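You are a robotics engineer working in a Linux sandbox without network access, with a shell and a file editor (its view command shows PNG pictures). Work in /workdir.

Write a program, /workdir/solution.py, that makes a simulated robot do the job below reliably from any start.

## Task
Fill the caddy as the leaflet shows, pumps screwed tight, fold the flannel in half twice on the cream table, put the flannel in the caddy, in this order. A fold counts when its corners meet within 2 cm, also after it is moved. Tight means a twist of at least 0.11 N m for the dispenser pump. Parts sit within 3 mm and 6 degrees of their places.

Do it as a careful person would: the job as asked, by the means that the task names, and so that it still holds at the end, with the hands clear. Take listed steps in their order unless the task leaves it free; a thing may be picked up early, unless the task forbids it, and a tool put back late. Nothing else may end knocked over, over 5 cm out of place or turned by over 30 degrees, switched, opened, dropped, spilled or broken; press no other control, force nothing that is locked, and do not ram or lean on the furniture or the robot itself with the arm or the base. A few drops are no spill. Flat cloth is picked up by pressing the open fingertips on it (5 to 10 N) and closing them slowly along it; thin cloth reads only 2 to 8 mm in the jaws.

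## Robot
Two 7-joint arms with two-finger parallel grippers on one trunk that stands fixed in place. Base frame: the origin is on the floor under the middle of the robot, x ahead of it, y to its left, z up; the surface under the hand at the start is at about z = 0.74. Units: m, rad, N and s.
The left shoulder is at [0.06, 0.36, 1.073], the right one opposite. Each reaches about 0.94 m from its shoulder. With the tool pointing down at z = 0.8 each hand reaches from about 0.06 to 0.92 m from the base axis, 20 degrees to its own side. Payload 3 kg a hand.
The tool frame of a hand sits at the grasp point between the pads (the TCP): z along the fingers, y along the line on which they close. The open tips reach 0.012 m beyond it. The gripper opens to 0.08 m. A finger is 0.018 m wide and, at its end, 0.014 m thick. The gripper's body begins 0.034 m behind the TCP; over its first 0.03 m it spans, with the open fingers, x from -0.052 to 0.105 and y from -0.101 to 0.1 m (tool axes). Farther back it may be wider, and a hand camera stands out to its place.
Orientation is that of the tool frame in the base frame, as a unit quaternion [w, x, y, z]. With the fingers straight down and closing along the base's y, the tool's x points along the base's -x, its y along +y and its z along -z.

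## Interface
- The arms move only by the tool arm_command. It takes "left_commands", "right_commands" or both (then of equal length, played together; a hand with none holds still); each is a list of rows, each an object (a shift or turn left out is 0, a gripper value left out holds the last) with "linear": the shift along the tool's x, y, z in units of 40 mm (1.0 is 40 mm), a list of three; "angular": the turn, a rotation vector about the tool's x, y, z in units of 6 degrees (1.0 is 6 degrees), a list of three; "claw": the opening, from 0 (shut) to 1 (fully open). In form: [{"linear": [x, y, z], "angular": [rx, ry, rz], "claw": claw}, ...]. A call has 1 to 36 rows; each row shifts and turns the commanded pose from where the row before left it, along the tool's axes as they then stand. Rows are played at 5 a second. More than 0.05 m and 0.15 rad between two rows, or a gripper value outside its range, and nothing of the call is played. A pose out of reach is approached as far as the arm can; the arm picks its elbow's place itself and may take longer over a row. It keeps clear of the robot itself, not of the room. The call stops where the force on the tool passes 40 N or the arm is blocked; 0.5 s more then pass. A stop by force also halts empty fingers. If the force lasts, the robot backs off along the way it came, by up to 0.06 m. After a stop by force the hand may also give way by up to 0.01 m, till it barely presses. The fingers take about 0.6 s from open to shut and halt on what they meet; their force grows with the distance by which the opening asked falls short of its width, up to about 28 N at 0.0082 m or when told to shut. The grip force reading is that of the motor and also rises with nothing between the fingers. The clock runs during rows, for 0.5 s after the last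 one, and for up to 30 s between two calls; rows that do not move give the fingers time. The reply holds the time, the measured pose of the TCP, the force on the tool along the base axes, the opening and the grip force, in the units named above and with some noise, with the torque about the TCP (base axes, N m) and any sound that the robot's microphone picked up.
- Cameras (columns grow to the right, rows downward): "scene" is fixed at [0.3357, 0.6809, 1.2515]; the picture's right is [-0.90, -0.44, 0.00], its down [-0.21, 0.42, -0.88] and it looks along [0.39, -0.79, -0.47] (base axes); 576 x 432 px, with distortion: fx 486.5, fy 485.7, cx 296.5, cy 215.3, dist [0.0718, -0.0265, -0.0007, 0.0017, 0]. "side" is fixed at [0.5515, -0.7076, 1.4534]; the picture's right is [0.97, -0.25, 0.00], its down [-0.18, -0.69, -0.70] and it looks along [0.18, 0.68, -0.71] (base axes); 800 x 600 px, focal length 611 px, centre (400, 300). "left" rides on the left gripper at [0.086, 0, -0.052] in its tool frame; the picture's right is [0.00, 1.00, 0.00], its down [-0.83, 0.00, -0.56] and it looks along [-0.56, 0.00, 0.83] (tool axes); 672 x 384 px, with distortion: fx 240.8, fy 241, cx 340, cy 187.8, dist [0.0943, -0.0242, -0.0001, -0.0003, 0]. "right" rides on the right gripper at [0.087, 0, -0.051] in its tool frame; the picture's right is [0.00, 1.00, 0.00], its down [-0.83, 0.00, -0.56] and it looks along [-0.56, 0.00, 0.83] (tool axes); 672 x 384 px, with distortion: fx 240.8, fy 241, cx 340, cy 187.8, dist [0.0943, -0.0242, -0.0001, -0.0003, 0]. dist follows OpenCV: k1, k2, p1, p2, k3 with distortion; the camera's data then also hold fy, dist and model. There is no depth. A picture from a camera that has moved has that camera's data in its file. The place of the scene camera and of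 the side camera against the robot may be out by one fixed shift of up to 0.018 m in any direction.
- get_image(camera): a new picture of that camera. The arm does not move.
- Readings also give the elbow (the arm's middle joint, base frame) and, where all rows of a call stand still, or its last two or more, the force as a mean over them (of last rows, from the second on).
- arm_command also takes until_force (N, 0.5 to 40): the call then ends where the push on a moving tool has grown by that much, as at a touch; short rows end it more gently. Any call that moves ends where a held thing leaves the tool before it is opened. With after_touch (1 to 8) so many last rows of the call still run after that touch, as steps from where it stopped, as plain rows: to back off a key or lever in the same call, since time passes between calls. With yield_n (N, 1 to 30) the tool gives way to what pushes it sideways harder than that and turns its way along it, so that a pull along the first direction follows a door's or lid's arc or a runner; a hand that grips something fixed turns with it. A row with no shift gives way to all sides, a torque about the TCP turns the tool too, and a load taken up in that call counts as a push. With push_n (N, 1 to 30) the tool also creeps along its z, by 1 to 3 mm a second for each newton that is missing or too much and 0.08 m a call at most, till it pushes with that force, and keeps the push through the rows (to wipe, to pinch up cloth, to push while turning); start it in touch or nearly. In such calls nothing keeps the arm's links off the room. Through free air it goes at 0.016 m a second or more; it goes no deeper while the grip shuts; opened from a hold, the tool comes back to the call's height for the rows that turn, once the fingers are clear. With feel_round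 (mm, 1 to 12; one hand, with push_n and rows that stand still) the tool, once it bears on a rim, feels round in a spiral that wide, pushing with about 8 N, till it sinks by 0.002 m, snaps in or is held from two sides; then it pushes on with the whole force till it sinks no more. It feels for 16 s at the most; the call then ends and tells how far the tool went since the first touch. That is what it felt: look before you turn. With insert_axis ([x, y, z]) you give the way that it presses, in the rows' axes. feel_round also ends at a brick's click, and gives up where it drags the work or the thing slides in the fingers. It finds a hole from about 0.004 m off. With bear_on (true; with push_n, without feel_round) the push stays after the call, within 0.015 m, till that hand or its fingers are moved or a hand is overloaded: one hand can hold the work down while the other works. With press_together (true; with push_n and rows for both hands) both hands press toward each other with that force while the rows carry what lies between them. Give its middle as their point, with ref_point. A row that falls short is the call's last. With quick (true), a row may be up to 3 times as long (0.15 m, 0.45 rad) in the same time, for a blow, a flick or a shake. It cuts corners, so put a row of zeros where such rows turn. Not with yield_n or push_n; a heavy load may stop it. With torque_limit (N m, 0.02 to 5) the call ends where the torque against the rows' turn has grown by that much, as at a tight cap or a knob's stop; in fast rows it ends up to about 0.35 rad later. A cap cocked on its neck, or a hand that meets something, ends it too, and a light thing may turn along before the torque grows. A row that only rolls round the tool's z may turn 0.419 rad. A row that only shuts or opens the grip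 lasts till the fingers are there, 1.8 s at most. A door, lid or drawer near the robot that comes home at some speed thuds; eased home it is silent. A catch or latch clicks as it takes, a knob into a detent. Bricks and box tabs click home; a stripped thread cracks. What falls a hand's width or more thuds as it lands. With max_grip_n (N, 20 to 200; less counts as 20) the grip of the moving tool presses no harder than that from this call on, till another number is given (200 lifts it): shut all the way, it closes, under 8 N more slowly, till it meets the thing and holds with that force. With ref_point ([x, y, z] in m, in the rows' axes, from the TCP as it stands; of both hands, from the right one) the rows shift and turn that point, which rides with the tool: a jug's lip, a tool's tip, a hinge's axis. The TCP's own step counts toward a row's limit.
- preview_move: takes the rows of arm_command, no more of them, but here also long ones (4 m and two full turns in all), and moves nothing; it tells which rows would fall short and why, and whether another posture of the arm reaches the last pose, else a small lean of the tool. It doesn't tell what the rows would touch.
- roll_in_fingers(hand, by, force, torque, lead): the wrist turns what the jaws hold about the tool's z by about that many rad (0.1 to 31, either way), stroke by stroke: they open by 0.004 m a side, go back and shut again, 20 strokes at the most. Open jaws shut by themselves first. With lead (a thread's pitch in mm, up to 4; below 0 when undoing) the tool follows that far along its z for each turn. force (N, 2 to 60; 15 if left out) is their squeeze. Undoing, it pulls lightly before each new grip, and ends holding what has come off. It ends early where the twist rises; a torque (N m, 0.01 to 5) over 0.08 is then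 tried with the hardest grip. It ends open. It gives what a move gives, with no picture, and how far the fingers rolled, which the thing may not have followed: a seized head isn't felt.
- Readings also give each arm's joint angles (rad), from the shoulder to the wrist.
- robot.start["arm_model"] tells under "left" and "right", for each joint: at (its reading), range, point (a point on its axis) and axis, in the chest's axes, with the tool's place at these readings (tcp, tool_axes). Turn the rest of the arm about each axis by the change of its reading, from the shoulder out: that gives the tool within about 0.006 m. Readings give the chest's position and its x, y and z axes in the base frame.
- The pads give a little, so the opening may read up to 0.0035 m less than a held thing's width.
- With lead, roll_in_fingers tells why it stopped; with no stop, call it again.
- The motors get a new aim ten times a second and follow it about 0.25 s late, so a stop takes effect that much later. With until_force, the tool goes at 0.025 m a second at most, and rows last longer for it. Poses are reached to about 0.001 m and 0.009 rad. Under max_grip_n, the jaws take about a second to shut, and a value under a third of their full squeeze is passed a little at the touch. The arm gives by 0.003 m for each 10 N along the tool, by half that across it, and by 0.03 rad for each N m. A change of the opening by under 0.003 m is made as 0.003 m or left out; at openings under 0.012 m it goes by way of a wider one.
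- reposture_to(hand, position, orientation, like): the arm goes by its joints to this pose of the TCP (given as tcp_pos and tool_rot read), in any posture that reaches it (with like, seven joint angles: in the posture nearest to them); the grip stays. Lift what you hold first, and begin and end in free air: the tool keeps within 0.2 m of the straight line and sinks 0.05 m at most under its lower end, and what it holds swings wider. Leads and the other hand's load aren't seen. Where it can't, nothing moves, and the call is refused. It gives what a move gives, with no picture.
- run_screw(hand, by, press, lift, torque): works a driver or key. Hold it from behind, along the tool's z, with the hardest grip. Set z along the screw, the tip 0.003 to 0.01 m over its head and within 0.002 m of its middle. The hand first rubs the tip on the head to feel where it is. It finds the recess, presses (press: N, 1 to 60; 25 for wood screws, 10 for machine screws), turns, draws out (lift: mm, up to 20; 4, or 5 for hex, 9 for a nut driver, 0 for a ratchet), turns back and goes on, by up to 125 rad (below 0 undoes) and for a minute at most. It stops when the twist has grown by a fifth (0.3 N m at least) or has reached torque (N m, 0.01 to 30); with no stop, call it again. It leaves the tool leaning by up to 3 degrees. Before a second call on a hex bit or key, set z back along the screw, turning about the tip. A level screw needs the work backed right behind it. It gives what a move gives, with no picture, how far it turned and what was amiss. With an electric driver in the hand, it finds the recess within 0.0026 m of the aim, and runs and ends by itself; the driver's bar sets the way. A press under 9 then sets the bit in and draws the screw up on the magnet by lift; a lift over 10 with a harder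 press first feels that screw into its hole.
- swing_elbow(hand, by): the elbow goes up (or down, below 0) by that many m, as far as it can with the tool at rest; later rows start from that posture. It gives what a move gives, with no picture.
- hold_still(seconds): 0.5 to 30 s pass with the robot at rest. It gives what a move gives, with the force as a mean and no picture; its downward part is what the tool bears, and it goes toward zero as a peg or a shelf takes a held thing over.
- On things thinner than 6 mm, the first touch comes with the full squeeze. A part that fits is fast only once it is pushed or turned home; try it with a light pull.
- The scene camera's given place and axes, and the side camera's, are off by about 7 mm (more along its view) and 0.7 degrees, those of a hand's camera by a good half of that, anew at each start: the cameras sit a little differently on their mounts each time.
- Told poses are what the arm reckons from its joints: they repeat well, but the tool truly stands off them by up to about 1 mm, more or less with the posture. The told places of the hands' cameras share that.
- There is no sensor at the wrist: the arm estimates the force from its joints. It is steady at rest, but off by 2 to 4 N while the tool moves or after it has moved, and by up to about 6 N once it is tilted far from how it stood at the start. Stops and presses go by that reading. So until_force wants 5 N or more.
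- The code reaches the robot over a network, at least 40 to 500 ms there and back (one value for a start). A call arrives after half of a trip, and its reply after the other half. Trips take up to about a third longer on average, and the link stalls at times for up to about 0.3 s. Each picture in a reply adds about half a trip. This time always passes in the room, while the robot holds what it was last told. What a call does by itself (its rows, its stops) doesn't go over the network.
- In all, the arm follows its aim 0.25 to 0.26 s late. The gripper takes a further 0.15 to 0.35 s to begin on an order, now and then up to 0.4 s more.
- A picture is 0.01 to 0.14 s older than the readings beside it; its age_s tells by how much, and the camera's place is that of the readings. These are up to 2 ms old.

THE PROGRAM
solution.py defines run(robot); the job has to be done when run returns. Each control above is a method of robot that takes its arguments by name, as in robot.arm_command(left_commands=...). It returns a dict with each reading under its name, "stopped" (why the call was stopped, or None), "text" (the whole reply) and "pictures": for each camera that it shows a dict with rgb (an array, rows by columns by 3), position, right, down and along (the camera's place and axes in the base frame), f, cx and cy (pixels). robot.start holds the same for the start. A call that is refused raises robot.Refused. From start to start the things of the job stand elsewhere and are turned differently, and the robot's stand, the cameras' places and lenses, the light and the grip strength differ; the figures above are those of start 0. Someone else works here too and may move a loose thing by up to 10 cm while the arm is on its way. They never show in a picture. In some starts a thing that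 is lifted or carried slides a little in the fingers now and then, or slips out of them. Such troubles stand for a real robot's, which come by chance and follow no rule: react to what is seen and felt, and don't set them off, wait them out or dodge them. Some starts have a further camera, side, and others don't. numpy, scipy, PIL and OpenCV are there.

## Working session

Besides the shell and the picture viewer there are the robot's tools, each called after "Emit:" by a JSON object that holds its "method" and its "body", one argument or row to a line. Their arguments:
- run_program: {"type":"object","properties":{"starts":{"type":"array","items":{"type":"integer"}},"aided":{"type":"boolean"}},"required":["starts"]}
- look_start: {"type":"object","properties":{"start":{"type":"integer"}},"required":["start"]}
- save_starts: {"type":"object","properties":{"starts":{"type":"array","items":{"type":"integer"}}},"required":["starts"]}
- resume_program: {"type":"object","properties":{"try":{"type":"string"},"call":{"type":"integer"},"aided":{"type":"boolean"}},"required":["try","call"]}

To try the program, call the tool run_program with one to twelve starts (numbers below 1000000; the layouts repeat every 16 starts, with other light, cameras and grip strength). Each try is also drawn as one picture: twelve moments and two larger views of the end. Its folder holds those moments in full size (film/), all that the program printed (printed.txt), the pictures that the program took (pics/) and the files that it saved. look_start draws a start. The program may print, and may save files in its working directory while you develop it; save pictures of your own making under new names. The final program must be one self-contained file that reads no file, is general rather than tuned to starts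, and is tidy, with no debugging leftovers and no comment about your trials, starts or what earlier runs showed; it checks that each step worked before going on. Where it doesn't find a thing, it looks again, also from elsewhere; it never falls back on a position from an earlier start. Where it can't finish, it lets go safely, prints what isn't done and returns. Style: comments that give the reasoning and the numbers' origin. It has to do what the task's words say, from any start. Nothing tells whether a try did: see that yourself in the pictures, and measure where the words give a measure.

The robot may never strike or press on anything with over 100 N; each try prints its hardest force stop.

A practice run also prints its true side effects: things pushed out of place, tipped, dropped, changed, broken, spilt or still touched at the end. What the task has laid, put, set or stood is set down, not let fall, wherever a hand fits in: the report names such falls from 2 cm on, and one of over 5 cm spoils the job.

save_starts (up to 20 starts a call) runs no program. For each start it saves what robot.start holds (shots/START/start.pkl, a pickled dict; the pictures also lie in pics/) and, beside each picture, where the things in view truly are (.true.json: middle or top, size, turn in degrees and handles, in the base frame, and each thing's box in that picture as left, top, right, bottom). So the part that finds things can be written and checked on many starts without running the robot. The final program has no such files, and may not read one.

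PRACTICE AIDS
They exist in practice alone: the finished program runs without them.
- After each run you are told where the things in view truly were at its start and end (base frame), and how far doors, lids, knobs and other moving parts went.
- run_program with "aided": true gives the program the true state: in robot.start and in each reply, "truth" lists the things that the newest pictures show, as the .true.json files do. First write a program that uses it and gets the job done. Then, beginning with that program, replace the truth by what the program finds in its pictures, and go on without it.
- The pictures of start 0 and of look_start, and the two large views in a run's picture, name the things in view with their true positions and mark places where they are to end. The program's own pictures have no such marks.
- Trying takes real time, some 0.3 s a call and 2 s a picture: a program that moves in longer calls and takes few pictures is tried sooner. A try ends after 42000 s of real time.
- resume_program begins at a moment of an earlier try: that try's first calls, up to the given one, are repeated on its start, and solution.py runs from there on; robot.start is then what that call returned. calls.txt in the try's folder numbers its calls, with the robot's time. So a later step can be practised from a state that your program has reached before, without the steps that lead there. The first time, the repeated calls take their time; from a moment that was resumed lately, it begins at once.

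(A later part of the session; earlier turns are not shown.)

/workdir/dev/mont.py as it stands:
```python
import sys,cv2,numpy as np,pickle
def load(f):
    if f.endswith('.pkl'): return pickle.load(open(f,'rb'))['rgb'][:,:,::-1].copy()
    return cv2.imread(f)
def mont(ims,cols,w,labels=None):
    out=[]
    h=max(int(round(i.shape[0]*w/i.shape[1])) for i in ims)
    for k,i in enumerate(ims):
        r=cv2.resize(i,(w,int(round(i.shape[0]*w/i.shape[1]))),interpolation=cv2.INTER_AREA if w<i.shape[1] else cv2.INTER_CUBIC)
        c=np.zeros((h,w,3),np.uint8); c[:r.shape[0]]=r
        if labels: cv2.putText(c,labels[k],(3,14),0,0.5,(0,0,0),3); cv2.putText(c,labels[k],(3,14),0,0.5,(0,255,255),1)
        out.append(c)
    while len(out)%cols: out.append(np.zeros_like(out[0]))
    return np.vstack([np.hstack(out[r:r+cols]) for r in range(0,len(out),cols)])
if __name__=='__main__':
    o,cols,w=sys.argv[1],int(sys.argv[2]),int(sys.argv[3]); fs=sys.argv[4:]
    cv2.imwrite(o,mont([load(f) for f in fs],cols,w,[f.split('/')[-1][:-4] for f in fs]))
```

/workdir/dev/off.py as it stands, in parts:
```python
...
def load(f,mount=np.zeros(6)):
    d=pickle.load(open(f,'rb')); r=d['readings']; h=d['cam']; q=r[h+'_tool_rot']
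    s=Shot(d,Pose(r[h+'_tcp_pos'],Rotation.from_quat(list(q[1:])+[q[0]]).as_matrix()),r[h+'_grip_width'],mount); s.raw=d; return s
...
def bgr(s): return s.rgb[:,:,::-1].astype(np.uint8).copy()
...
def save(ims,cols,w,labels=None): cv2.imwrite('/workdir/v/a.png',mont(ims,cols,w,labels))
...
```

Emit:
{"method": "run_program", "body": {
  "starts": [0,4,5,16,20,21,32,36,37,48,52,53],
  "aided": true
}}

```text
start 0: the program ran to its end; ended at 129 s after 76 calls; force stops 0; side effects: none; picture: runs/023_start0/film.png
truly, at the start (base frame, m): caddy middle [0.823, -0.261, 0.755], turned -95.0 degrees; hand wash bottle middle [0.597, -0.214, 0.789], turned -89.0 degrees; hand lotion bottle middle [0.65, -0.313, 0.789], turned -86.0 degrees; soap bar middle [0.634, -0.119, 0.771], turned -3.0 degrees; dispenser pump middle [0.641, -0.386, 0.805], turned -90.0 degrees; dispenser pump middle [0.641, -0.446, 0.805], turned -90.0 degrees; flannel middle [0.765, 0.273, 0.761], its own corners [[0.864, 0.297, 0.744], [0.808, 0.173, 0.743], [0.818, 0.22, 0.769], [0.692, 0.39, 0.743]], 31% lying open; cream table top [0.915, -0.02, 0.74], turned -90.0 degrees; caddy top [0.82, -0.292, 0.746], turned -95.0 degrees; pump holder middle [0.648, -0.416, 0.777], turned -90.0 degrees
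truly, at the end (base frame, m): caddy middle [0.823, -0.261, 0.755], turned -95.0 degrees; hand wash bottle middle [0.597, -0.214, 0.789], turned -89.0 degrees; hand lotion bottle middle [0.65, -0.313, 0.789], turned -86.0 degrees; soap bar middle [0.634, -0.119, 0.771], turned -3.0 degrees; dispenser pump middle [0.641, -0.386, 0.805], turned -90.0 degrees; dispenser pump middle [0.641, -0.446, 0.805], turned -90.0 degrees; flannel middle [0.633, 0.148, 0.747], its own corners [[0.56, 0.276, 0.743], [0.562, 0.287, 0.748], [0.575, 0.015, 0.748], [0.577, 0.001, 0.743]], 52% lying open; cream table top [0.915, -0.02, 0.74], turned -90.0 degrees; caddy top [0.82, -0.292, 0.746], turned -95.0 degrees; pump holder middle [0.648, -0.416, 0.777], turned -90.0 degrees
Trying again: the flannel was not found
EXC the flannel was not found
[] 976 129.1

start 4: the program ran to its end; ended at 127 s after 77 calls; force stops 0; side effects: none; picture: runs/023_start4/film.png
truly, at the start (base frame, m): caddy middle [0.851, -0.329, 0.755], turned -92.0 degrees; hand wash bottle middle [0.633, -0.181, 0.789], turned -79.0 degrees; hand lotion bottle middle [0.636, -0.295, 0.789], turned -102.0 degrees; soap bar middle [0.705, -0.157, 0.771], turned 8.0 degrees; dispenser pump middle [0.639, -0.427, 0.805], turned -108.0 degrees; dispenser pump middle [0.62, -0.484, 0.805], turned -108.0 degrees; flannel middle [0.765, 0.273, 0.761], its own corners [[0.864, 0.296, 0.744], [0.808, 0.173, 0.743], [0.818, 0.22, 0.769], [0.692, 0.39, 0.743]], 31% lying open; cream table top [0.915, -0.02, 0.74], turned -90.0 degrees; caddy top [0.85, -0.36, 0.746], turned -92.0 degrees; pump holder middle [0.636, -0.457, 0.777], turned -108.0 degrees
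truly, at the end (base frame, m): caddy middle [0.851, -0.329, 0.755], turned -92.0 degrees; hand wash bottle middle [0.633, -0.181, 0.789], turned -79.0 degrees; hand lotion bottle middle [0.636, -0.295, 0.789], turned -102.0 degrees; soap bar middle [0.705, -0.157, 0.771], turned 8.0 degrees; dispenser pump middle [0.639, -0.427, 0.805], turned -108.0 degrees; dispenser pump middle [0.62, -0.484, 0.805], turned -108.0 degrees; flannel middle [0.629, 0.146, 0.747], its own corners [[0.552, 0.274, 0.743], [0.559, 0.282, 0.746], [0.576, 0.016, 0.751], [0.571, 0.0, 0.743]], 52% lying open; cream table top [0.915, -0.02, 0.74], turned -90.0 degrees; caddy top [0.85, -0.36, 0.746], turned -92.0 degrees; pump holder middle [0.636, -0.457, 0.777], turned -108.0 degrees
Trying again: the flannel was not found
EXC the flannel was not found
[] 883 126.9

start 5: the program ran to its end; ended at 154 s after 76 calls; force stops 0; side effects: none; picture: runs/023_start5/film.png
truly, at the start (base frame, m): caddy middle [0.816, -0.211, 0.755], turned -87.0 degrees; hand wash bottle middle [0.613, -0.192, 0.789], turned -92.0 degrees; hand lotion bottle middle [0.647, -0.305, 0.789], turned -75.0 degrees; soap bar middle [0.597, -0.13, 0.771], turned 3.0 degrees; dispenser pump middle [0.677, -0.401, 0.805], turned -122.0 degrees; dispenser pump middle [0.645, -0.451, 0.805], turned -122.0 degrees; flannel middle [0.765, 0.273, 0.761], its own corners [[0.864, 0.296, 0.744], [0.808, 0.173, 0.743], [0.818, 0.22, 0.769], [0.692, 0.39, 0.743]], 31% lying open; cream table top [0.915, -0.02, 0.74], turned -90.0 degrees; caddy top [0.818, -0.242, 0.746], turned -87.0 degrees; pump holder middle [0.667, -0.43, 0.777], turned -122.0 degrees
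truly, at the end (base frame, m): caddy middle [0.816, -0.211, 0.755], turned -87.0 degrees; hand wash bottle middle [0.613, -0.192, 0.789], turned -92.0 degrees; hand lotion bottle middle [0.647, -0.305, 0.789], turned -75.0 degrees; soap bar middle [0.597, -0.13, 0.771], turned 3.0 degrees; dispenser pump middle [0.677, -0.401, 0.805], turned -122.0 degrees; dispenser pump middle [0.645, -0.451, 0.805], turned -122.0 degrees; flannel middle [0.624, 0.138, 0.747], its own corners [[0.553, 0.271, 0.743], [0.554, 0.272, 0.749], [0.56, 0.014, 0.749], [0.56, -0.005, 0.743]], 51% lying open; cream table top [0.915, -0.02, 0.74], turned -90.0 degrees; caddy top [0.818, -0.242, 0.746], turned -87.0 degrees; pump holder middle [0.667, -0.43, 0.777], turned -122.0 degrees
Trying again: the flannel was not found
EXC the flannel was not found
[] 1074 153.6

start 16: the program ran to its end; ended at 287 s after 134 calls; force stops 0; side effects: none; picture: runs/023_start16/film.png
truly, at the start (base frame, m): caddy middle [0.823, -0.261, 0.755], turned -95.0 degrees; hand wash bottle middle [0.597, -0.214, 0.789], turned -89.0 degrees; hand lotion bottle middle [0.65, -0.313, 0.789], turned -86.0 degrees; soap bar middle [0.634, -0.119, 0.771], turned -3.0 degrees; dispenser pump middle [0.64, -0.386, 0.805], turned -90.0 degrees; dispenser pump middle [0.641, -0.446, 0.805], turned -90.0 degrees; flannel middle [0.765, 0.273, 0.761], its own corners [[0.864, 0.296, 0.744], [0.808, 0.173, 0.743], [0.818, 0.22, 0.769], [0.692, 0.39, 0.743]], 31% lying open; cream table top [0.915, -0.02, 0.74], turned -90.0 degrees; caddy top [0.82, -0.292, 0.746], turned -95.0 degrees; pump holder middle [0.648, -0.416, 0.777], turned -90.0 degrees
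truly, at the end (base frame, m): caddy middle [0.823, -0.261, 0.755], turned -95.0 degrees; hand wash bottle middle [0.597, -0.214, 0.789], turned -89.0 degrees; hand lotion bottle middle [0.65, -0.313, 0.789], turned -86.0 degrees; soap bar middle [0.634, -0.119, 0.771], turned -3.0 degrees; dispenser pump middle [0.64, -0.386, 0.805], turned -90.0 degrees; dispenser pump middle [0.641, -0.446, 0.805], turned -90.0 degrees; flannel middle [0.669, 0.137, 0.757], its own corners [[0.614, 0.201, 0.743], [0.627, 0.211, 0.754], [0.62, 0.199, 0.771], [0.613, 0.206, 0.782]], 26% lying open; cream table top [0.915, -0.02, 0.74], turned -90.0 degrees; caddy top [0.82, -0.292, 0.746], turned -95.0 degrees; pump holder middle [0.648, -0.416, 0.777], turned -90.0 degrees
[14, 38, 15, 16] 2920 286.4

start 20: the program ran to its end; ended at 148 s after 77 calls; force stops 0; side effects: none; picture: runs/023_start20/film.png
truly, at the start (base frame, m): caddy middle [0.851, -0.329, 0.755], turned -92.0 degrees; hand wash bottle middle [0.633, -0.181, 0.789], turned -79.0 degrees; hand lotion bottle middle [0.636, -0.295, 0.789], turned -102.0 degrees; soap bar middle [0.705, -0.157, 0.771], turned 8.0 degrees; dispenser pump middle [0.639, -0.427, 0.805], turned -108.0 degrees; dispenser pump middle [0.62, -0.484, 0.805], turned -108.0 degrees; flannel middle [0.765, 0.273, 0.761], its own corners [[0.864, 0.296, 0.744], [0.808, 0.173, 0.743], [0.818, 0.22, 0.769], [0.692, 0.39, 0.743]], 31% lying open; cream table top [0.915, -0.02, 0.74], turned -90.0 degrees; caddy top [0.85, -0.36, 0.746], turned -92.0 degrees; pump holder middle [0.636, -0.457, 0.777], turned -108.0 degrees
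truly, at the end (base frame, m): caddy middle [0.851, -0.329, 0.755], turned -92.0 degrees; hand wash bottle middle [0.633, -0.181, 0.789], turned -79.0 degrees; hand lotion bottle middle [0.636, -0.295, 0.789], turned -102.0 degrees; soap bar middle [0.705, -0.157, 0.771], turned 8.0 degrees; dispenser pump middle [0.639, -0.427, 0.805], turned -108.0 degrees; dispenser pump middle [0.62, -0.484, 0.805], turned -108.0 degrees; flannel middle [0.618, 0.148, 0.746], its own corners [[0.547, 0.279, 0.742], [0.551, 0.289, 0.746], [0.557, 0.016, 0.749], [0.558, 0.001, 0.743]], 53% lying open; cream table top [0.915, -0.02, 0.74], turned -90.0 degrees; caddy top [0.85, -0.36, 0.746], turned -92.0 degrees; pump holder middle [0.636, -0.457, 0.777], turned -108.0 degrees
Trying again: the flannel was not found
EXC the flannel was not found
[] 1026 147.8

start 21: the program ran to its end; ended at 132 s after 76 calls; force stops 0; side effects: none; picture: runs/023_start21/film.png
truly, at the start (base frame, m): caddy middle [0.816, -0.211, 0.755], turned -87.0 degrees; hand wash bottle middle [0.613, -0.192, 0.789], turned -92.0 degrees; hand lotion bottle middle [0.647, -0.305, 0.789], turned -75.0 degrees; soap bar middle [0.597, -0.13, 0.771], turned 3.0 degrees; dispenser pump middle [0.677, -0.401, 0.805], turned -122.0 degrees; dispenser pump middle [0.645, -0.451, 0.805], turned -122.0 degrees; flannel middle [0.765, 0.273, 0.761], its own corners [[0.864, 0.296, 0.744], [0.808, 0.173, 0.743], [0.818, 0.22, 0.769], [0.692, 0.39, 0.743]], 31% lying open; cream table top [0.915, -0.02, 0.74], turned -90.0 degrees; caddy top [0.818, -0.242, 0.746], turned -87.0 degrees; pump holder middle [0.667, -0.43, 0.777], turned -122.0 degrees
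truly, at the end (base frame, m): caddy middle [0.816, -0.211, 0.755], turned -87.0 degrees; hand wash bottle middle [0.613, -0.192, 0.789], turned -92.0 degrees; hand lotion bottle middle [0.647, -0.305, 0.789], turned -75.0 degrees; soap bar middle [0.597, -0.13, 0.771], turned 3.0 degrees; dispenser pump middle [0.677, -0.401, 0.805], turned -122.0 degrees; dispenser pump middle [0.645, -0.451, 0.805], turned -122.0 degrees; flannel middle [0.622, 0.141, 0.747], its own corners [[0.545, 0.271, 0.742], [0.551, 0.277, 0.746], [0.569, 0.012, 0.75], [0.563, -0.005, 0.743]], 53% lying open; cream table top [0.915, -0.02, 0.74], turned -90.0 degrees; caddy top [0.818, -0.242, 0.746], turned -87.0 degrees; pump holder middle [0.667, -0.43, 0.777], turned -122.0 degrees
Trying again: the flannel was not found
EXC the flannel was not found
[] 949 131.9

start 32: the program ran to its end; ended at 153 s after 76 calls; force stops 0; side effects: none; picture: runs/023_start32/film.png
truly, at the start (base frame, m): caddy middle [0.823, -0.261, 0.755], turned -95.0 degrees; hand wash bottle middle [0.597, -0.214, 0.789], turned -89.0 degrees; hand lotion bottle middle [0.65, -0.313, 0.789], turned -86.0 degrees; soap bar middle [0.634, -0.119, 0.771], turned -3.0 degrees; dispenser pump middle [0.64, -0.386, 0.805], turned -90.0 degrees; dispenser pump middle [0.641, -0.446, 0.805], turned -90.0 degrees; flannel middle [0.765, 0.273, 0.761], its own corners [[0.864, 0.296, 0.744], [0.808, 0.173, 0.743], [0.818, 0.22, 0.769], [0.692, 0.39, 0.743]], 31% lying open; cream table top [0.915, -0.02, 0.74], turned -90.0 degrees; caddy top [0.82, -0.292, 0.746], turned -95.0 degrees; pump holder middle [0.648, -0.416, 0.777], turned -90.0 degrees
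truly, at the end (base frame, m): caddy middle [0.823, -0.261, 0.755], turned -95.0 degrees; hand wash bottle middle [0.597, -0.214, 0.789], turned -89.0 degrees; hand lotion bottle middle [0.65, -0.313, 0.789], turned -86.0 degrees; soap bar middle [0.634, -0.119, 0.771], turned -3.0 degrees; dispenser pump middle [0.64, -0.386, 0.805], turned -90.0 degrees; dispenser pump middle [0.641, -0.446, 0.805], turned -90.0 degrees; flannel middle [0.625, 0.138, 0.747], its own corners [[0.557, 0.272, 0.743], [0.556, 0.275, 0.748], [0.561, 0.016, 0.749], [0.561, -0.006, 0.743]], 52% lying open; cream table top [0.915, -0.02, 0.74], turned -90.0 degrees; caddy top [0.82, -0.292, 0.746], turned -95.0 degrees; pump holder middle [0.648, -0.416, 0.777], turned -90.0 degrees
Trying again: the flannel was not found
EXC the flannel was not found
[] 1126 152.0

start 36: the program ran to its end; ended at 256 s after 134 calls; force stops 0; side effects: none; picture: runs/023_start36/film.png
truly, at the start (base frame, m): caddy middle [0.851, -0.329, 0.755], turned -92.0 degrees; hand wash bottle middle [0.633, -0.181, 0.789], turned -79.0 degrees; hand lotion bottle middle [0.636, -0.295, 0.789], turned -102.0 degrees; soap bar middle [0.705, -0.157, 0.771], turned 8.0 degrees; dispenser pump middle [0.639, -0.427, 0.805], turned -108.0 degrees; dispenser pump middle [0.62, -0.484, 0.805], turned -108.0 degrees; flannel middle [0.765, 0.273, 0.761], its own corners [[0.864, 0.296, 0.744], [0.808, 0.173, 0.743], [0.818, 0.22, 0.769], [0.692, 0.39, 0.743]], 31% lying open; cream table top [0.915, -0.02, 0.74], turned -90.0 degrees; caddy top [0.85, -0.36, 0.746], turned -92.0 degrees; pump holder middle [0.636, -0.457, 0.777], turned -108.0 degrees
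truly, at the end (base frame, m): caddy middle [0.851, -0.329, 0.755], turned -92.0 degrees; hand wash bottle middle [0.633, -0.181, 0.789], turned -79.0 degrees; hand lotion bottle middle [0.636, -0.295, 0.789], turned -102.0 degrees; soap bar middle [0.705, -0.157, 0.771], turned 8.0 degrees; dispenser pump middle [0.639, -0.427, 0.805], turned -108.0 degrees; dispenser pump middle [0.62, -0.484, 0.805], turned -108.0 degrees; flannel middle [0.668, 0.12, 0.755], its own corners [[0.606, 0.186, 0.743], [0.626, 0.193, 0.749], [0.617, 0.196, 0.755], [0.595, 0.183, 0.76]], 27% lying open; cream table top [0.915, -0.02, 0.74], turned -90.0 degrees; caddy top [0.85, -0.36, 0.746], turned -92.0 degrees; pump holder middle [0.636, -0.457, 0.777], turned -108.0 degrees
[15, 23, 31, 33] 2674 256.1

start 37: the program ran to its end; ended at 234 s after 134 calls; force stops 0; side effects: none; picture: runs/023_start37/film.png
truly, at the start (base frame, m): caddy middle [0.816, -0.211, 0.755], turned -87.0 degrees; hand wash bottle middle [0.613, -0.192, 0.789], turned -92.0 degrees; hand lotion bottle middle [0.647, -0.305, 0.789], turned -75.0 degrees; soap bar middle [0.597, -0.13, 0.771], turned 3.0 degrees; dispenser pump middle [0.677, -0.401, 0.805], turned -122.0 degrees; dispenser pump middle [0.645, -0.451, 0.805], turned -122.0 degrees; flannel middle [0.765, 0.273, 0.761], its own corners [[0.864, 0.296, 0.744], [0.808, 0.173, 0.743], [0.818, 0.22, 0.769], [0.692, 0.39, 0.743]], 31% lying open; cream table top [0.915, -0.02, 0.74], turned -90.0 degrees; caddy top [0.818, -0.242, 0.746], turned -87.0 degrees; pump holder middle [0.667, -0.43, 0.777], turned -122.0 degrees
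truly, at the end (base frame, m): caddy middle [0.816, -0.211, 0.755], turned -87.0 degrees; hand wash bottle middle [0.613, -0.192, 0.789], turned -92.0 degrees; hand lotion bottle middle [0.647, -0.305, 0.789], turned -75.0 degrees; soap bar middle [0.597, -0.13, 0.771], turned 3.0 degrees; dispenser pump middle [0.677, -0.401, 0.805], turned -122.0 degrees; dispenser pump middle [0.645, -0.451, 0.805], turned -122.0 degrees; flannel middle [0.671, 0.109, 0.753], its own corners [[0.625, 0.172, 0.743], [0.636, 0.175, 0.745], [0.624, 0.205, 0.743], [0.609, 0.191, 0.758]], 30% lying open; cream table top [0.915, -0.02, 0.74], turned -90.0 degrees; caddy top [0.818, -0.242, 0.746], turned -87.0 degrees; pump holder middle [0.667, -0.43, 0.777], turned -122.0 degrees
[23, 24, 33, 33] 2555 234.3

start 48: the program ran to its end; ended at 175 s after 89 calls; force stops 0; side effects: none; picture: runs/023_start48/film.png
truly, at the start (base frame, m): caddy middle [0.823, -0.261, 0.755], turned -95.0 degrees; hand wash bottle middle [0.597, -0.214, 0.789], turned -89.0 degrees; hand lotion bottle middle [0.65, -0.313, 0.789], turned -86.0 degrees; soap bar middle [0.634, -0.119, 0.771], turned -3.0 degrees; dispenser pump middle [0.64, -0.386, 0.805], turned -90.0 degrees; dispenser pump middle [0.641, -0.446, 0.805], turned -90.0 degrees; flannel middle [0.765, 0.273, 0.761], its own corners [[0.864, 0.296, 0.744], [0.808, 0.173, 0.743], [0.818, 0.22, 0.769], [0.692, 0.39, 0.743]], 31% lying open; cream table top [0.915, -0.02, 0.74], turned -90.0 degrees; caddy top [0.82, -0.292, 0.746], turned -95.0 degrees; pump holder middle [0.648, -0.416, 0.777], turned -90.0 degrees
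truly, at the end (base frame, m): caddy middle [0.823, -0.261, 0.755], turned -95.0 degrees; hand wash bottle middle [0.597, -0.214, 0.789], turned -89.0 degrees; hand lotion bottle middle [0.65, -0.313, 0.789], turned -86.0 degrees; soap bar middle [0.634, -0.119, 0.771], turned -3.0 degrees; dispenser pump middle [0.64, -0.386, 0.805], turned -90.0 degrees; dispenser pump middle [0.641, -0.446, 0.805], turned -90.0 degrees; flannel middle [0.618, 0.143, 0.746], its own corners [[0.551, 0.283, 0.747], [0.545, 0.273, 0.741], [0.559, -0.004, 0.743], [0.556, 0.017, 0.749]], 53% lying open; cream table top [0.915, -0.02, 0.74], turned -90.0 degrees; caddy top [0.82, -0.292, 0.746], turned -95.0 degrees; pump holder middle [0.648, -0.416, 0.777], turned -90.0 degrees
Trying again: the flannel was not found
EXC the flannel was not found
[] 1364 174.1

start 52: the program ran to its end; ended at 231 s after 134 calls; force stops 0; side effects: none; picture: runs/023_start52/film.png
truly, at the start (base frame, m): caddy middle [0.851, -0.329, 0.755], turned -92.0 degrees; hand wash bottle middle [0.633, -0.181, 0.789], turned -79.0 degrees; hand lotion bottle middle [0.636, -0.295, 0.789], turned -102.0 degrees; soap bar middle [0.705, -0.157, 0.771], turned 8.0 degrees; dispenser pump middle [0.639, -0.427, 0.805], turned -108.0 degrees; dispenser pump middle [0.62, -0.484, 0.805], turned -108.0 degrees; flannel middle [0.765, 0.273, 0.761], its own corners [[0.864, 0.296, 0.744], [0.808, 0.173, 0.743], [0.818, 0.22, 0.769], [0.692, 0.39, 0.743]], 31% lying open; cream table top [0.915, -0.02, 0.74], turned -90.0 degrees; caddy top [0.85, -0.36, 0.746], turned -92.0 degrees; pump holder middle [0.636, -0.457, 0.777], turned -108.0 degrees
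truly, at the end (base frame, m): caddy middle [0.851, -0.329, 0.755], turned -92.0 degrees; hand wash bottle middle [0.633, -0.181, 0.789], turned -79.0 degrees; hand lotion bottle middle [0.636, -0.295, 0.789], turned -102.0 degrees; soap bar middle [0.705, -0.157, 0.771], turned 8.0 degrees; dispenser pump middle [0.639, -0.427, 0.805], turned -108.0 degrees; dispenser pump middle [0.62, -0.484, 0.805], turned -108.0 degrees; flannel middle [0.673, 0.123, 0.755], its own corners [[0.624, 0.186, 0.743], [0.639, 0.189, 0.746], [0.636, 0.211, 0.745], [0.627, 0.215, 0.753]], 28% lying open; cream table top [0.915, -0.02, 0.74], turned -90.0 degrees; caddy top [0.85, -0.36, 0.746], turned -92.0 degrees; pump holder middle [0.636, -0.457, 0.777], turned -108.0 degrees
[22, 39, 44, 29] 2580 231.1

start 53: the program ran to its end; ended at 257 s after 116 calls; force stops 0; side effects: none; picture: runs/023_start53/film.png
truly, at the start (base frame, m): caddy middle [0.816, -0.211, 0.755], turned -87.0 degrees; hand wash bottle middle [0.613, -0.192, 0.789], turned -92.0 degrees; hand lotion bottle middle [0.647, -0.305, 0.789], turned -75.0 degrees; soap bar middle [0.597, -0.13, 0.771], turned 3.0 degrees; dispenser pump middle [0.677, -0.401, 0.805], turned -122.0 degrees; dispenser pump middle [0.645, -0.451, 0.805], turned -122.0 degrees; flannel middle [0.765, 0.273, 0.761], its own corners [[0.864, 0.296, 0.744], [0.808, 0.173, 0.743], [0.818, 0.22, 0.769], [0.692, 0.39, 0.743]], 31% lying open; cream table top [0.915, -0.02, 0.74], turned -90.0 degrees; caddy top [0.818, -0.242, 0.746], turned -87.0 degrees; pump holder middle [0.667, -0.43, 0.777], turned -122.0 degrees
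truly, at the end (base frame, m): caddy middle [0.816, -0.211, 0.755], turned -87.0 degrees; hand wash bottle middle [0.613, -0.192, 0.789], turned -92.0 degrees; hand lotion bottle middle [0.647, -0.305, 0.789], turned -75.0 degrees; soap bar middle [0.597, -0.13, 0.771], turned 3.0 degrees; dispenser pump middle [0.677, -0.401, 0.805], turned -122.0 degrees; dispenser pump middle [0.645, -0.451, 0.805], turned -122.0 degrees; flannel middle [0.681, 0.108, 0.755], its own corners [[0.634, 0.177, 0.743], [0.657, 0.169, 0.748], [0.637, 0.191, 0.747], [0.604, 0.181, 0.743]], 29% lying open; cream table top [0.915, -0.02, 0.74], turned -90.0 degrees; caddy top [0.818, -0.242, 0.746], turned -87.0 degrees; pump holder middle [0.667, -0.43, 0.777], turned -122.0 degrees
[15, 34, 54] 2553 256.6
```

```bash
cd /workdir; for k in 16 36 37 52 53; do echo "-- $k"; grep -E "^(STATE|CARRY|\{|  !|  pinched)" runs/023_start$k/log.txt | cut -c1-150; done; grep -h "^over[12] cloth" runs/020_start11[245]/log.txt | cut -c1-140 | head -8
```

```text
-- 16
{'inset': 0.012, 'slack': 0.03}
STATE fold [[-6, 8], [-1, 14], [-1, 5]] z [18, 12, 6] gap 14 yaw 4 sides [0.137 0.146] [0.638 0.195] t 162.7
CARRY {'opening': 0.056, 'path': 1}
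  pinched 0.0128 [0.6345 0.1628 0.7753] 0
STATE t0_x [[-7, -28], [9, -29], [15, -35]] z [20, 13, 0] gap 38 yaw -3 sides [0.141 0.147] [0.674 0.131] t 201.7
CARRY {'opening': 0.067, 'path': 0}
  pinched 0.0106 [0.6687 0.1089 0.7747] 0
STATE t1_x [[4, 3], [13, 7], [11, -3]] z [19, 13, 5] gap 15 yaw -10 sides [0.136 0.149] [0.665 0.116] t 242.3
CARRY {'opening': 0.078, 'path': 1}
  pinched 0.0148 [0.6586 0.1063 0.7749] 0
STATE t2_x [[-2, -5], [6, 1], [11, -12]] z [39, 28, 11] gap 16 yaw -8 sides [0.142 0.147] [0.668 0.136] t 282.7
-- 36
{'inset': 0.012, 'slack': 0.03}
STATE fold [[-5, 6], [-1, 15], [-1, 1]] z [21, 12, 6] gap 15 yaw 4 sides [0.137 0.144] [0.638 0.199] t 145.2
CARRY {'opening': 0.067, 'path': 0}
  pinched 0.0099 [0.635  0.1749 0.7743] 0
STATE t0_x [[-13, 6], [2, -5], [4, -8]] z [23, 12, 5] gap 23 yaw -6 sides [0.144 0.144] [0.672 0.128] t 181.6
CARRY {'opening': 0.078, 'path': 1}
  pinched 0.0131 [0.6671 0.1127 0.7748] 0
STATE t1_x [[-9, 10], [7, -3], [20, -3]] z [22, 12, 6] gap 31 yaw -15 sides [0.144 0.146] [0.672 0.124] t 218.9
CARRY {'opening': 0.056, 'path': 0}
  pinched 0.0094 [0.6579 0.0879 0.7745] 0
STATE t2_x [[-11, 3], [11, -10], [20, -7]] z [17, 12, 6] gap 33 yaw -0 sides [0.143 0.147] [0.667 0.123] t 253.0
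-- 37
{'inset': 0.025, 'slack': 0}
STATE fold [[2, -6], [0, -23], [4, -9]] z [27, 11, 3] gap 23 yaw 5 sides [0.136 0.151] [0.628 0.223] t 133.7
CARRY {'opening': 0.078, 'path': 0}
  pinched 0.0156 [0.6294 0.2046 0.776 ] 2
STATE t0_x [[-18, -2], [-15, -17], [6, -5]] z [18, 4, 2] gap 24 yaw -2 sides [0.139 0.152] [0.674 0.137] t 166.3
CARRY {'opening': 0.056, 'path': 1}
  pinched 0.0148 [0.6717 0.101  0.7746] 0
STATE t1_x [[-17, -16], [-6, -33], [5, -7]] z [17, 2, 3] gap 33 yaw -7 sides [0.142 0.157] [0.676 0.12 ] t 198.8
CARRY {'opening': 0.067, 'path': 0}
  pinched 0.0172 [0.6728 0.0911 0.7746] 0
STATE t2_x [[-19, -16], [-7, -32], [10, -5]] z [15, 0, 2] gap 33 yaw -10 sides [0.145 0.16 ] [0.671 0.116] t 232.2
-- 52
{'inset': 0.015, 'slack': 0.016}
STATE fold [[5, -18], [9, -20], [2, -2]] z [23, 10, 6] gap 22 yaw 2 sides [0.143 0.144] [0.639 0.22 ] t 131.2
CARRY {'opening': 0.067, 'path': 1}
  pinched 0.0101 [0.6351 0.1945 0.7753] 2
STATE t0_x [[-5, -39], [0, -34], [13, -5]] z [5, 0, 3] gap 39 yaw -8 sides [0.149 0.158] [0.673 0.12 ] t 164.0
CARRY {'opening': 0.078, 'path': 0}
  pinched 0.0122 [0.6629 0.1043 0.7751] 0
STATE t1_x [[-8, -27], [-7, -19], [5, 15]] z [5, 0, 5] gap 44 yaw -13 sides [0.147 0.154] [0.67  0.128] t 195.6
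CARRY {'opening': 0.056, 'path': 1}
  pinched 0.0097 [0.6568 0.0984 0.7739] 0
STATE t2_x [[-6, -29], [4, -27], [13, -7]] z [10, 2, 3] gap 29 yaw -17 sides [0.143 0.154] [0.673 0.129] t 228.4
-- 53
{'inset': 0.012, 'slack': 0.03}
STATE fold [[-3, 15], [6, 14], [4, 5]] z [19, 13, 6] gap 15 yaw 1 sides [0.137 0.148] [0.641 0.198] t 168.9
CARRY {'opening': 0.078, 'path': 1}
  pinched 0.0125 [0.6351 0.1859 0.7749] 0
STATE t0_x [[-20, 7], [-6, 1], [10, -6]] z [14, 11, 5] gap 34 yaw -6 sides [0.14  0.148] [0.672 0.13 ] t 210.8
CARRY {'opening': 0.056, 'path': 0}
  pinched 0.0111 [0.6632 0.0968 0.7754] 0
STATE t1_x [[-30, 0], [1, -14], [24, 5]] z [0, 4, 5] gap 54 yaw -7 sides [0.15  0.171] [0.676 0.112] t 253.5
over1 cloth [[0.614, 0.269, 0.743], [0.617, 0.254, 0.749], [0.606, -0.019, 0.746], [0.6, -0.008, 0.743]] open 0.52 top 0.771 #187 t=576.9
over2 cloth [[0.602, -0.002, 0.763], [0.607, -0.018, 0.756], [0.604, -0.009, 0.748], [0.599, 0.002, 0.743]] open 0.28 top 0.785 #201 t=604.9
over2 cloth [[0.602, -0.002, 0.763], [0.607, -0.018, 0.756], [0.604, -0.009, 0.748], [0.599, 0.002, 0.743]] open 0.28 top 0.785 #204 t=612.3
over1 cloth [[0.612, 0.269, 0.743], [0.612, 0.257, 0.749], [0.599, -0.016, 0.747], [0.596, -0.008, 0.743]] open 0.53 top 0.767 #176 t=557.4
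over2 cloth [[0.597, -0.001, 0.763], [0.6, -0.017, 0.756], [0.598, -0.008, 0.748], [0.596, 0.0, 0.743]] open 0.28 top 0.782 #190 t=583.3
over2 cloth [[0.597, -0.001, 0.763], [0.6, -0.017, 0.756], [0.598, -0.008, 0.748], [0.596, 0.0, 0.743]] open 0.28 top 0.782 #204 t=615.7
over1 cloth [[0.612, 0.274, 0.743], [0.61, 0.258, 0.752], [0.603, -0.012, 0.749], [0.595, -0.001, 0.743]] open 0.53 top 0.768 #208 t=574.6
over2 cloth [[0.595, 0.003, 0.766], [0.597, -0.006, 0.757], [0.601, -0.005, 0.748], [0.594, 0.007, 0.743]] open 0.28 top 0.787 #222 t=597.4
```

```bash
cd /workdir; for k in 37 52 16 36 53; do echo "-- $k"; grep -E "^fold1 cloth" runs/023_start$k/log.txt | cut -c1-150; n=$(grep -E "^fold1 cloth" runs/023_start$k/log.txt | tail -1 | sed 's/.*#\([0-9]*\).*/\1/'); awk -v n=$n '{split($1,a,"#"); if (a[2]>n && a[2]<n+13) print $1,$4,$5,$6,$7,$11}' runs/023_start$k/rows.txt | tr '\n' ';'; echo; done
cat > /tmp/m.py <<'EOF'
from off import *
ims=[]
for k in (37,52,16):
    d=f'/workdir/runs/023_start{k}/'; fs=sorted(glob.glob(d+'shot_0*.pkl'))[-3:]+[d+'shot_fold.pkl']
    fs=[fs[0],fs[1],d+'shot_t0c.pkl']
    ims+=[bgr(load(f)) for f in fs]
save(ims,3,560)
EOF
./py /tmp/m.py
```

```text
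-- 37
fold1 cloth [[0.561, 0.277, 0.743], [0.564, 0.287, 0.747], [0.57, 0.014, 0.748], [0.576, 0.003, 0.743]] open 0.52 top 0.767 #62 t=108.6
#63 l6 p=[0.6344, 0.0287, 0.8504] w=0.0499;#65 l4 p=[0.6323, 0.0269, 0.7642] w=0.058;#66 l3 p=[0.6333, 0.0256, 0.7559] w=0.058;#67 l10 p=[0.633, 0.0455, 0.7569] w=0.0073;#68 l2 p=[0.633, 0.0455, 0.7569] w=0.0073;#69 l2 p=[0.632, 0.0477, 0.7774] w=0.0065;#70 l14 p=[0.6278, 0.2312, 0.7979] w=0.0065;#72 l3 p=[0.6223, 0.2348, 0.7849] w=0.0065;#73 l6 p=[0.622, 0.2542, 0.7861] w=0.0608;#74 l4 p=[0.6206, 0.274, 0.8358] w=0.0608;
-- 52
fold1 cloth [[0.569, 0.275, 0.743], [0.571, 0.276, 0.749], [0.583, 0.019, 0.75], [0.578, 0.0, 0.745]] open 0.53 top 0.764 #62 t=108.1
#63 l6 p=[0.6358, 0.0251, 0.8495] w=0.05;#65 l3 p=[0.6354, 0.02, 0.7643] w=0.058;#66 l3 p=[0.6355, 0.0209, 0.7549] w=0.058;#67 l10 p=[0.6344, 0.0411, 0.7556] w=0.0067;#68 l2 p=[0.6344, 0.0411, 0.7556] w=0.0065;#69 l2 p=[0.6339, 0.0425, 0.7784] w=0.0063;#70 l13 p=[0.6305, 0.217, 0.7971] w=0.0063;#72 l3 p=[0.6295, 0.2368, 0.7851] w=0.0063;#73 l6 p=[0.6291, 0.2558, 0.7861] w=0.0611;#74 l4 p=[0.6287, 0.276, 0.8364] w=0.0611;
-- 16
fold1 cloth [[0.573, 0.269, 0.744], [0.571, 0.264, 0.75], [0.571, 0.03, 0.749], [0.57, -0.006, 0.743]] open 0.52 top 0.766 #62 t=131.9
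#63 l6 p=[0.6306, 0.0151, 0.85] w=0.05;#65 l4 p=[0.6297, 0.0135, 0.7638] w=0.058;#66 l3 p=[0.6303, 0.0133, 0.7559] w=0.058;#67 l10 p=[0.6306, 0.0336, 0.7568] w=0.008;#68 l2 p=[0.6306, 0.0336, 0.7568] w=0.008;#69 l2 p=[0.6301, 0.0362, 0.7781] w=0.0074;#70 l13 p=[0.6326, 0.2031, 0.7969] w=0.0072;#72 l3 p=[0.6301, 0.2223, 0.7849] w=0.0072;#73 l6 p=[0.6297, 0.241, 0.7861] w=0.0608;#74 l4 p=[0.6297, 0.261, 0.8362] w=0.0608;
-- 36
fold1 cloth [[0.571, 0.271, 0.743], [0.571, 0.27, 0.749], [0.569, 0.035, 0.749], [0.57, -0.004, 0.743]] open 0.51 top 0.766 #62 t=117.8
#63 l6 p=[0.6327, 0.0208, 0.8501] w=0.0501;#65 l4 p=[0.6307, 0.0148, 0.7634] w=0.058;#66 l3 p=[0.6301, 0.0144, 0.7562] w=0.0578;#67 l10 p=[0.6303, 0.0348, 0.757] w=0.0072;#68 l2 p=[0.6303, 0.0348, 0.757] w=0.0072;#69 l2 p=[0.6297, 0.0364, 0.7788] w=0.0068;#70 l13 p=[0.6299, 0.2066, 0.7975] w=0.0066;#72 l4 p=[0.6327, 0.2297, 0.7852] w=0.0066;#73 l6 p=[0.6331, 0.2484, 0.7862] w=0.0614;#74 l4 p=[0.6332, 0.268, 0.836] w=0.0614;
-- 53
fold1 cloth [[0.576, 0.27, 0.744], [0.579, 0.264, 0.75], [0.578, 0.03, 0.751], [0.575, -0.004, 0.743]] open 0.53 top 0.766 #62 t=135.8
#63 l6 p=[0.6353, 0.0178, 0.8505] w=0.05;#65 l4 p=[0.6332, 0.0133, 0.7643] w=0.058;#66 l3 p=[0.6335, 0.013, 0.756] w=0.058;#67 l10 p=[0.6339, 0.0329, 0.7568] w=0.007;#68 l2 p=[0.6339, 0.0329, 0.7568] w=0.007;#69 l2 p=[0.6337, 0.0361, 0.7771] w=0.0065;#70 l13 p=[0.6357, 0.2063, 0.7976] w=0.0064;#72 l3 p=[0.6326, 0.222, 0.7853] w=0.0064;#73 l6 p=[0.633, 0.2417, 0.7866] w=0.0611;#74 l4 p=[0.6328, 0.2614, 0.8365] w=0.0611;
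```

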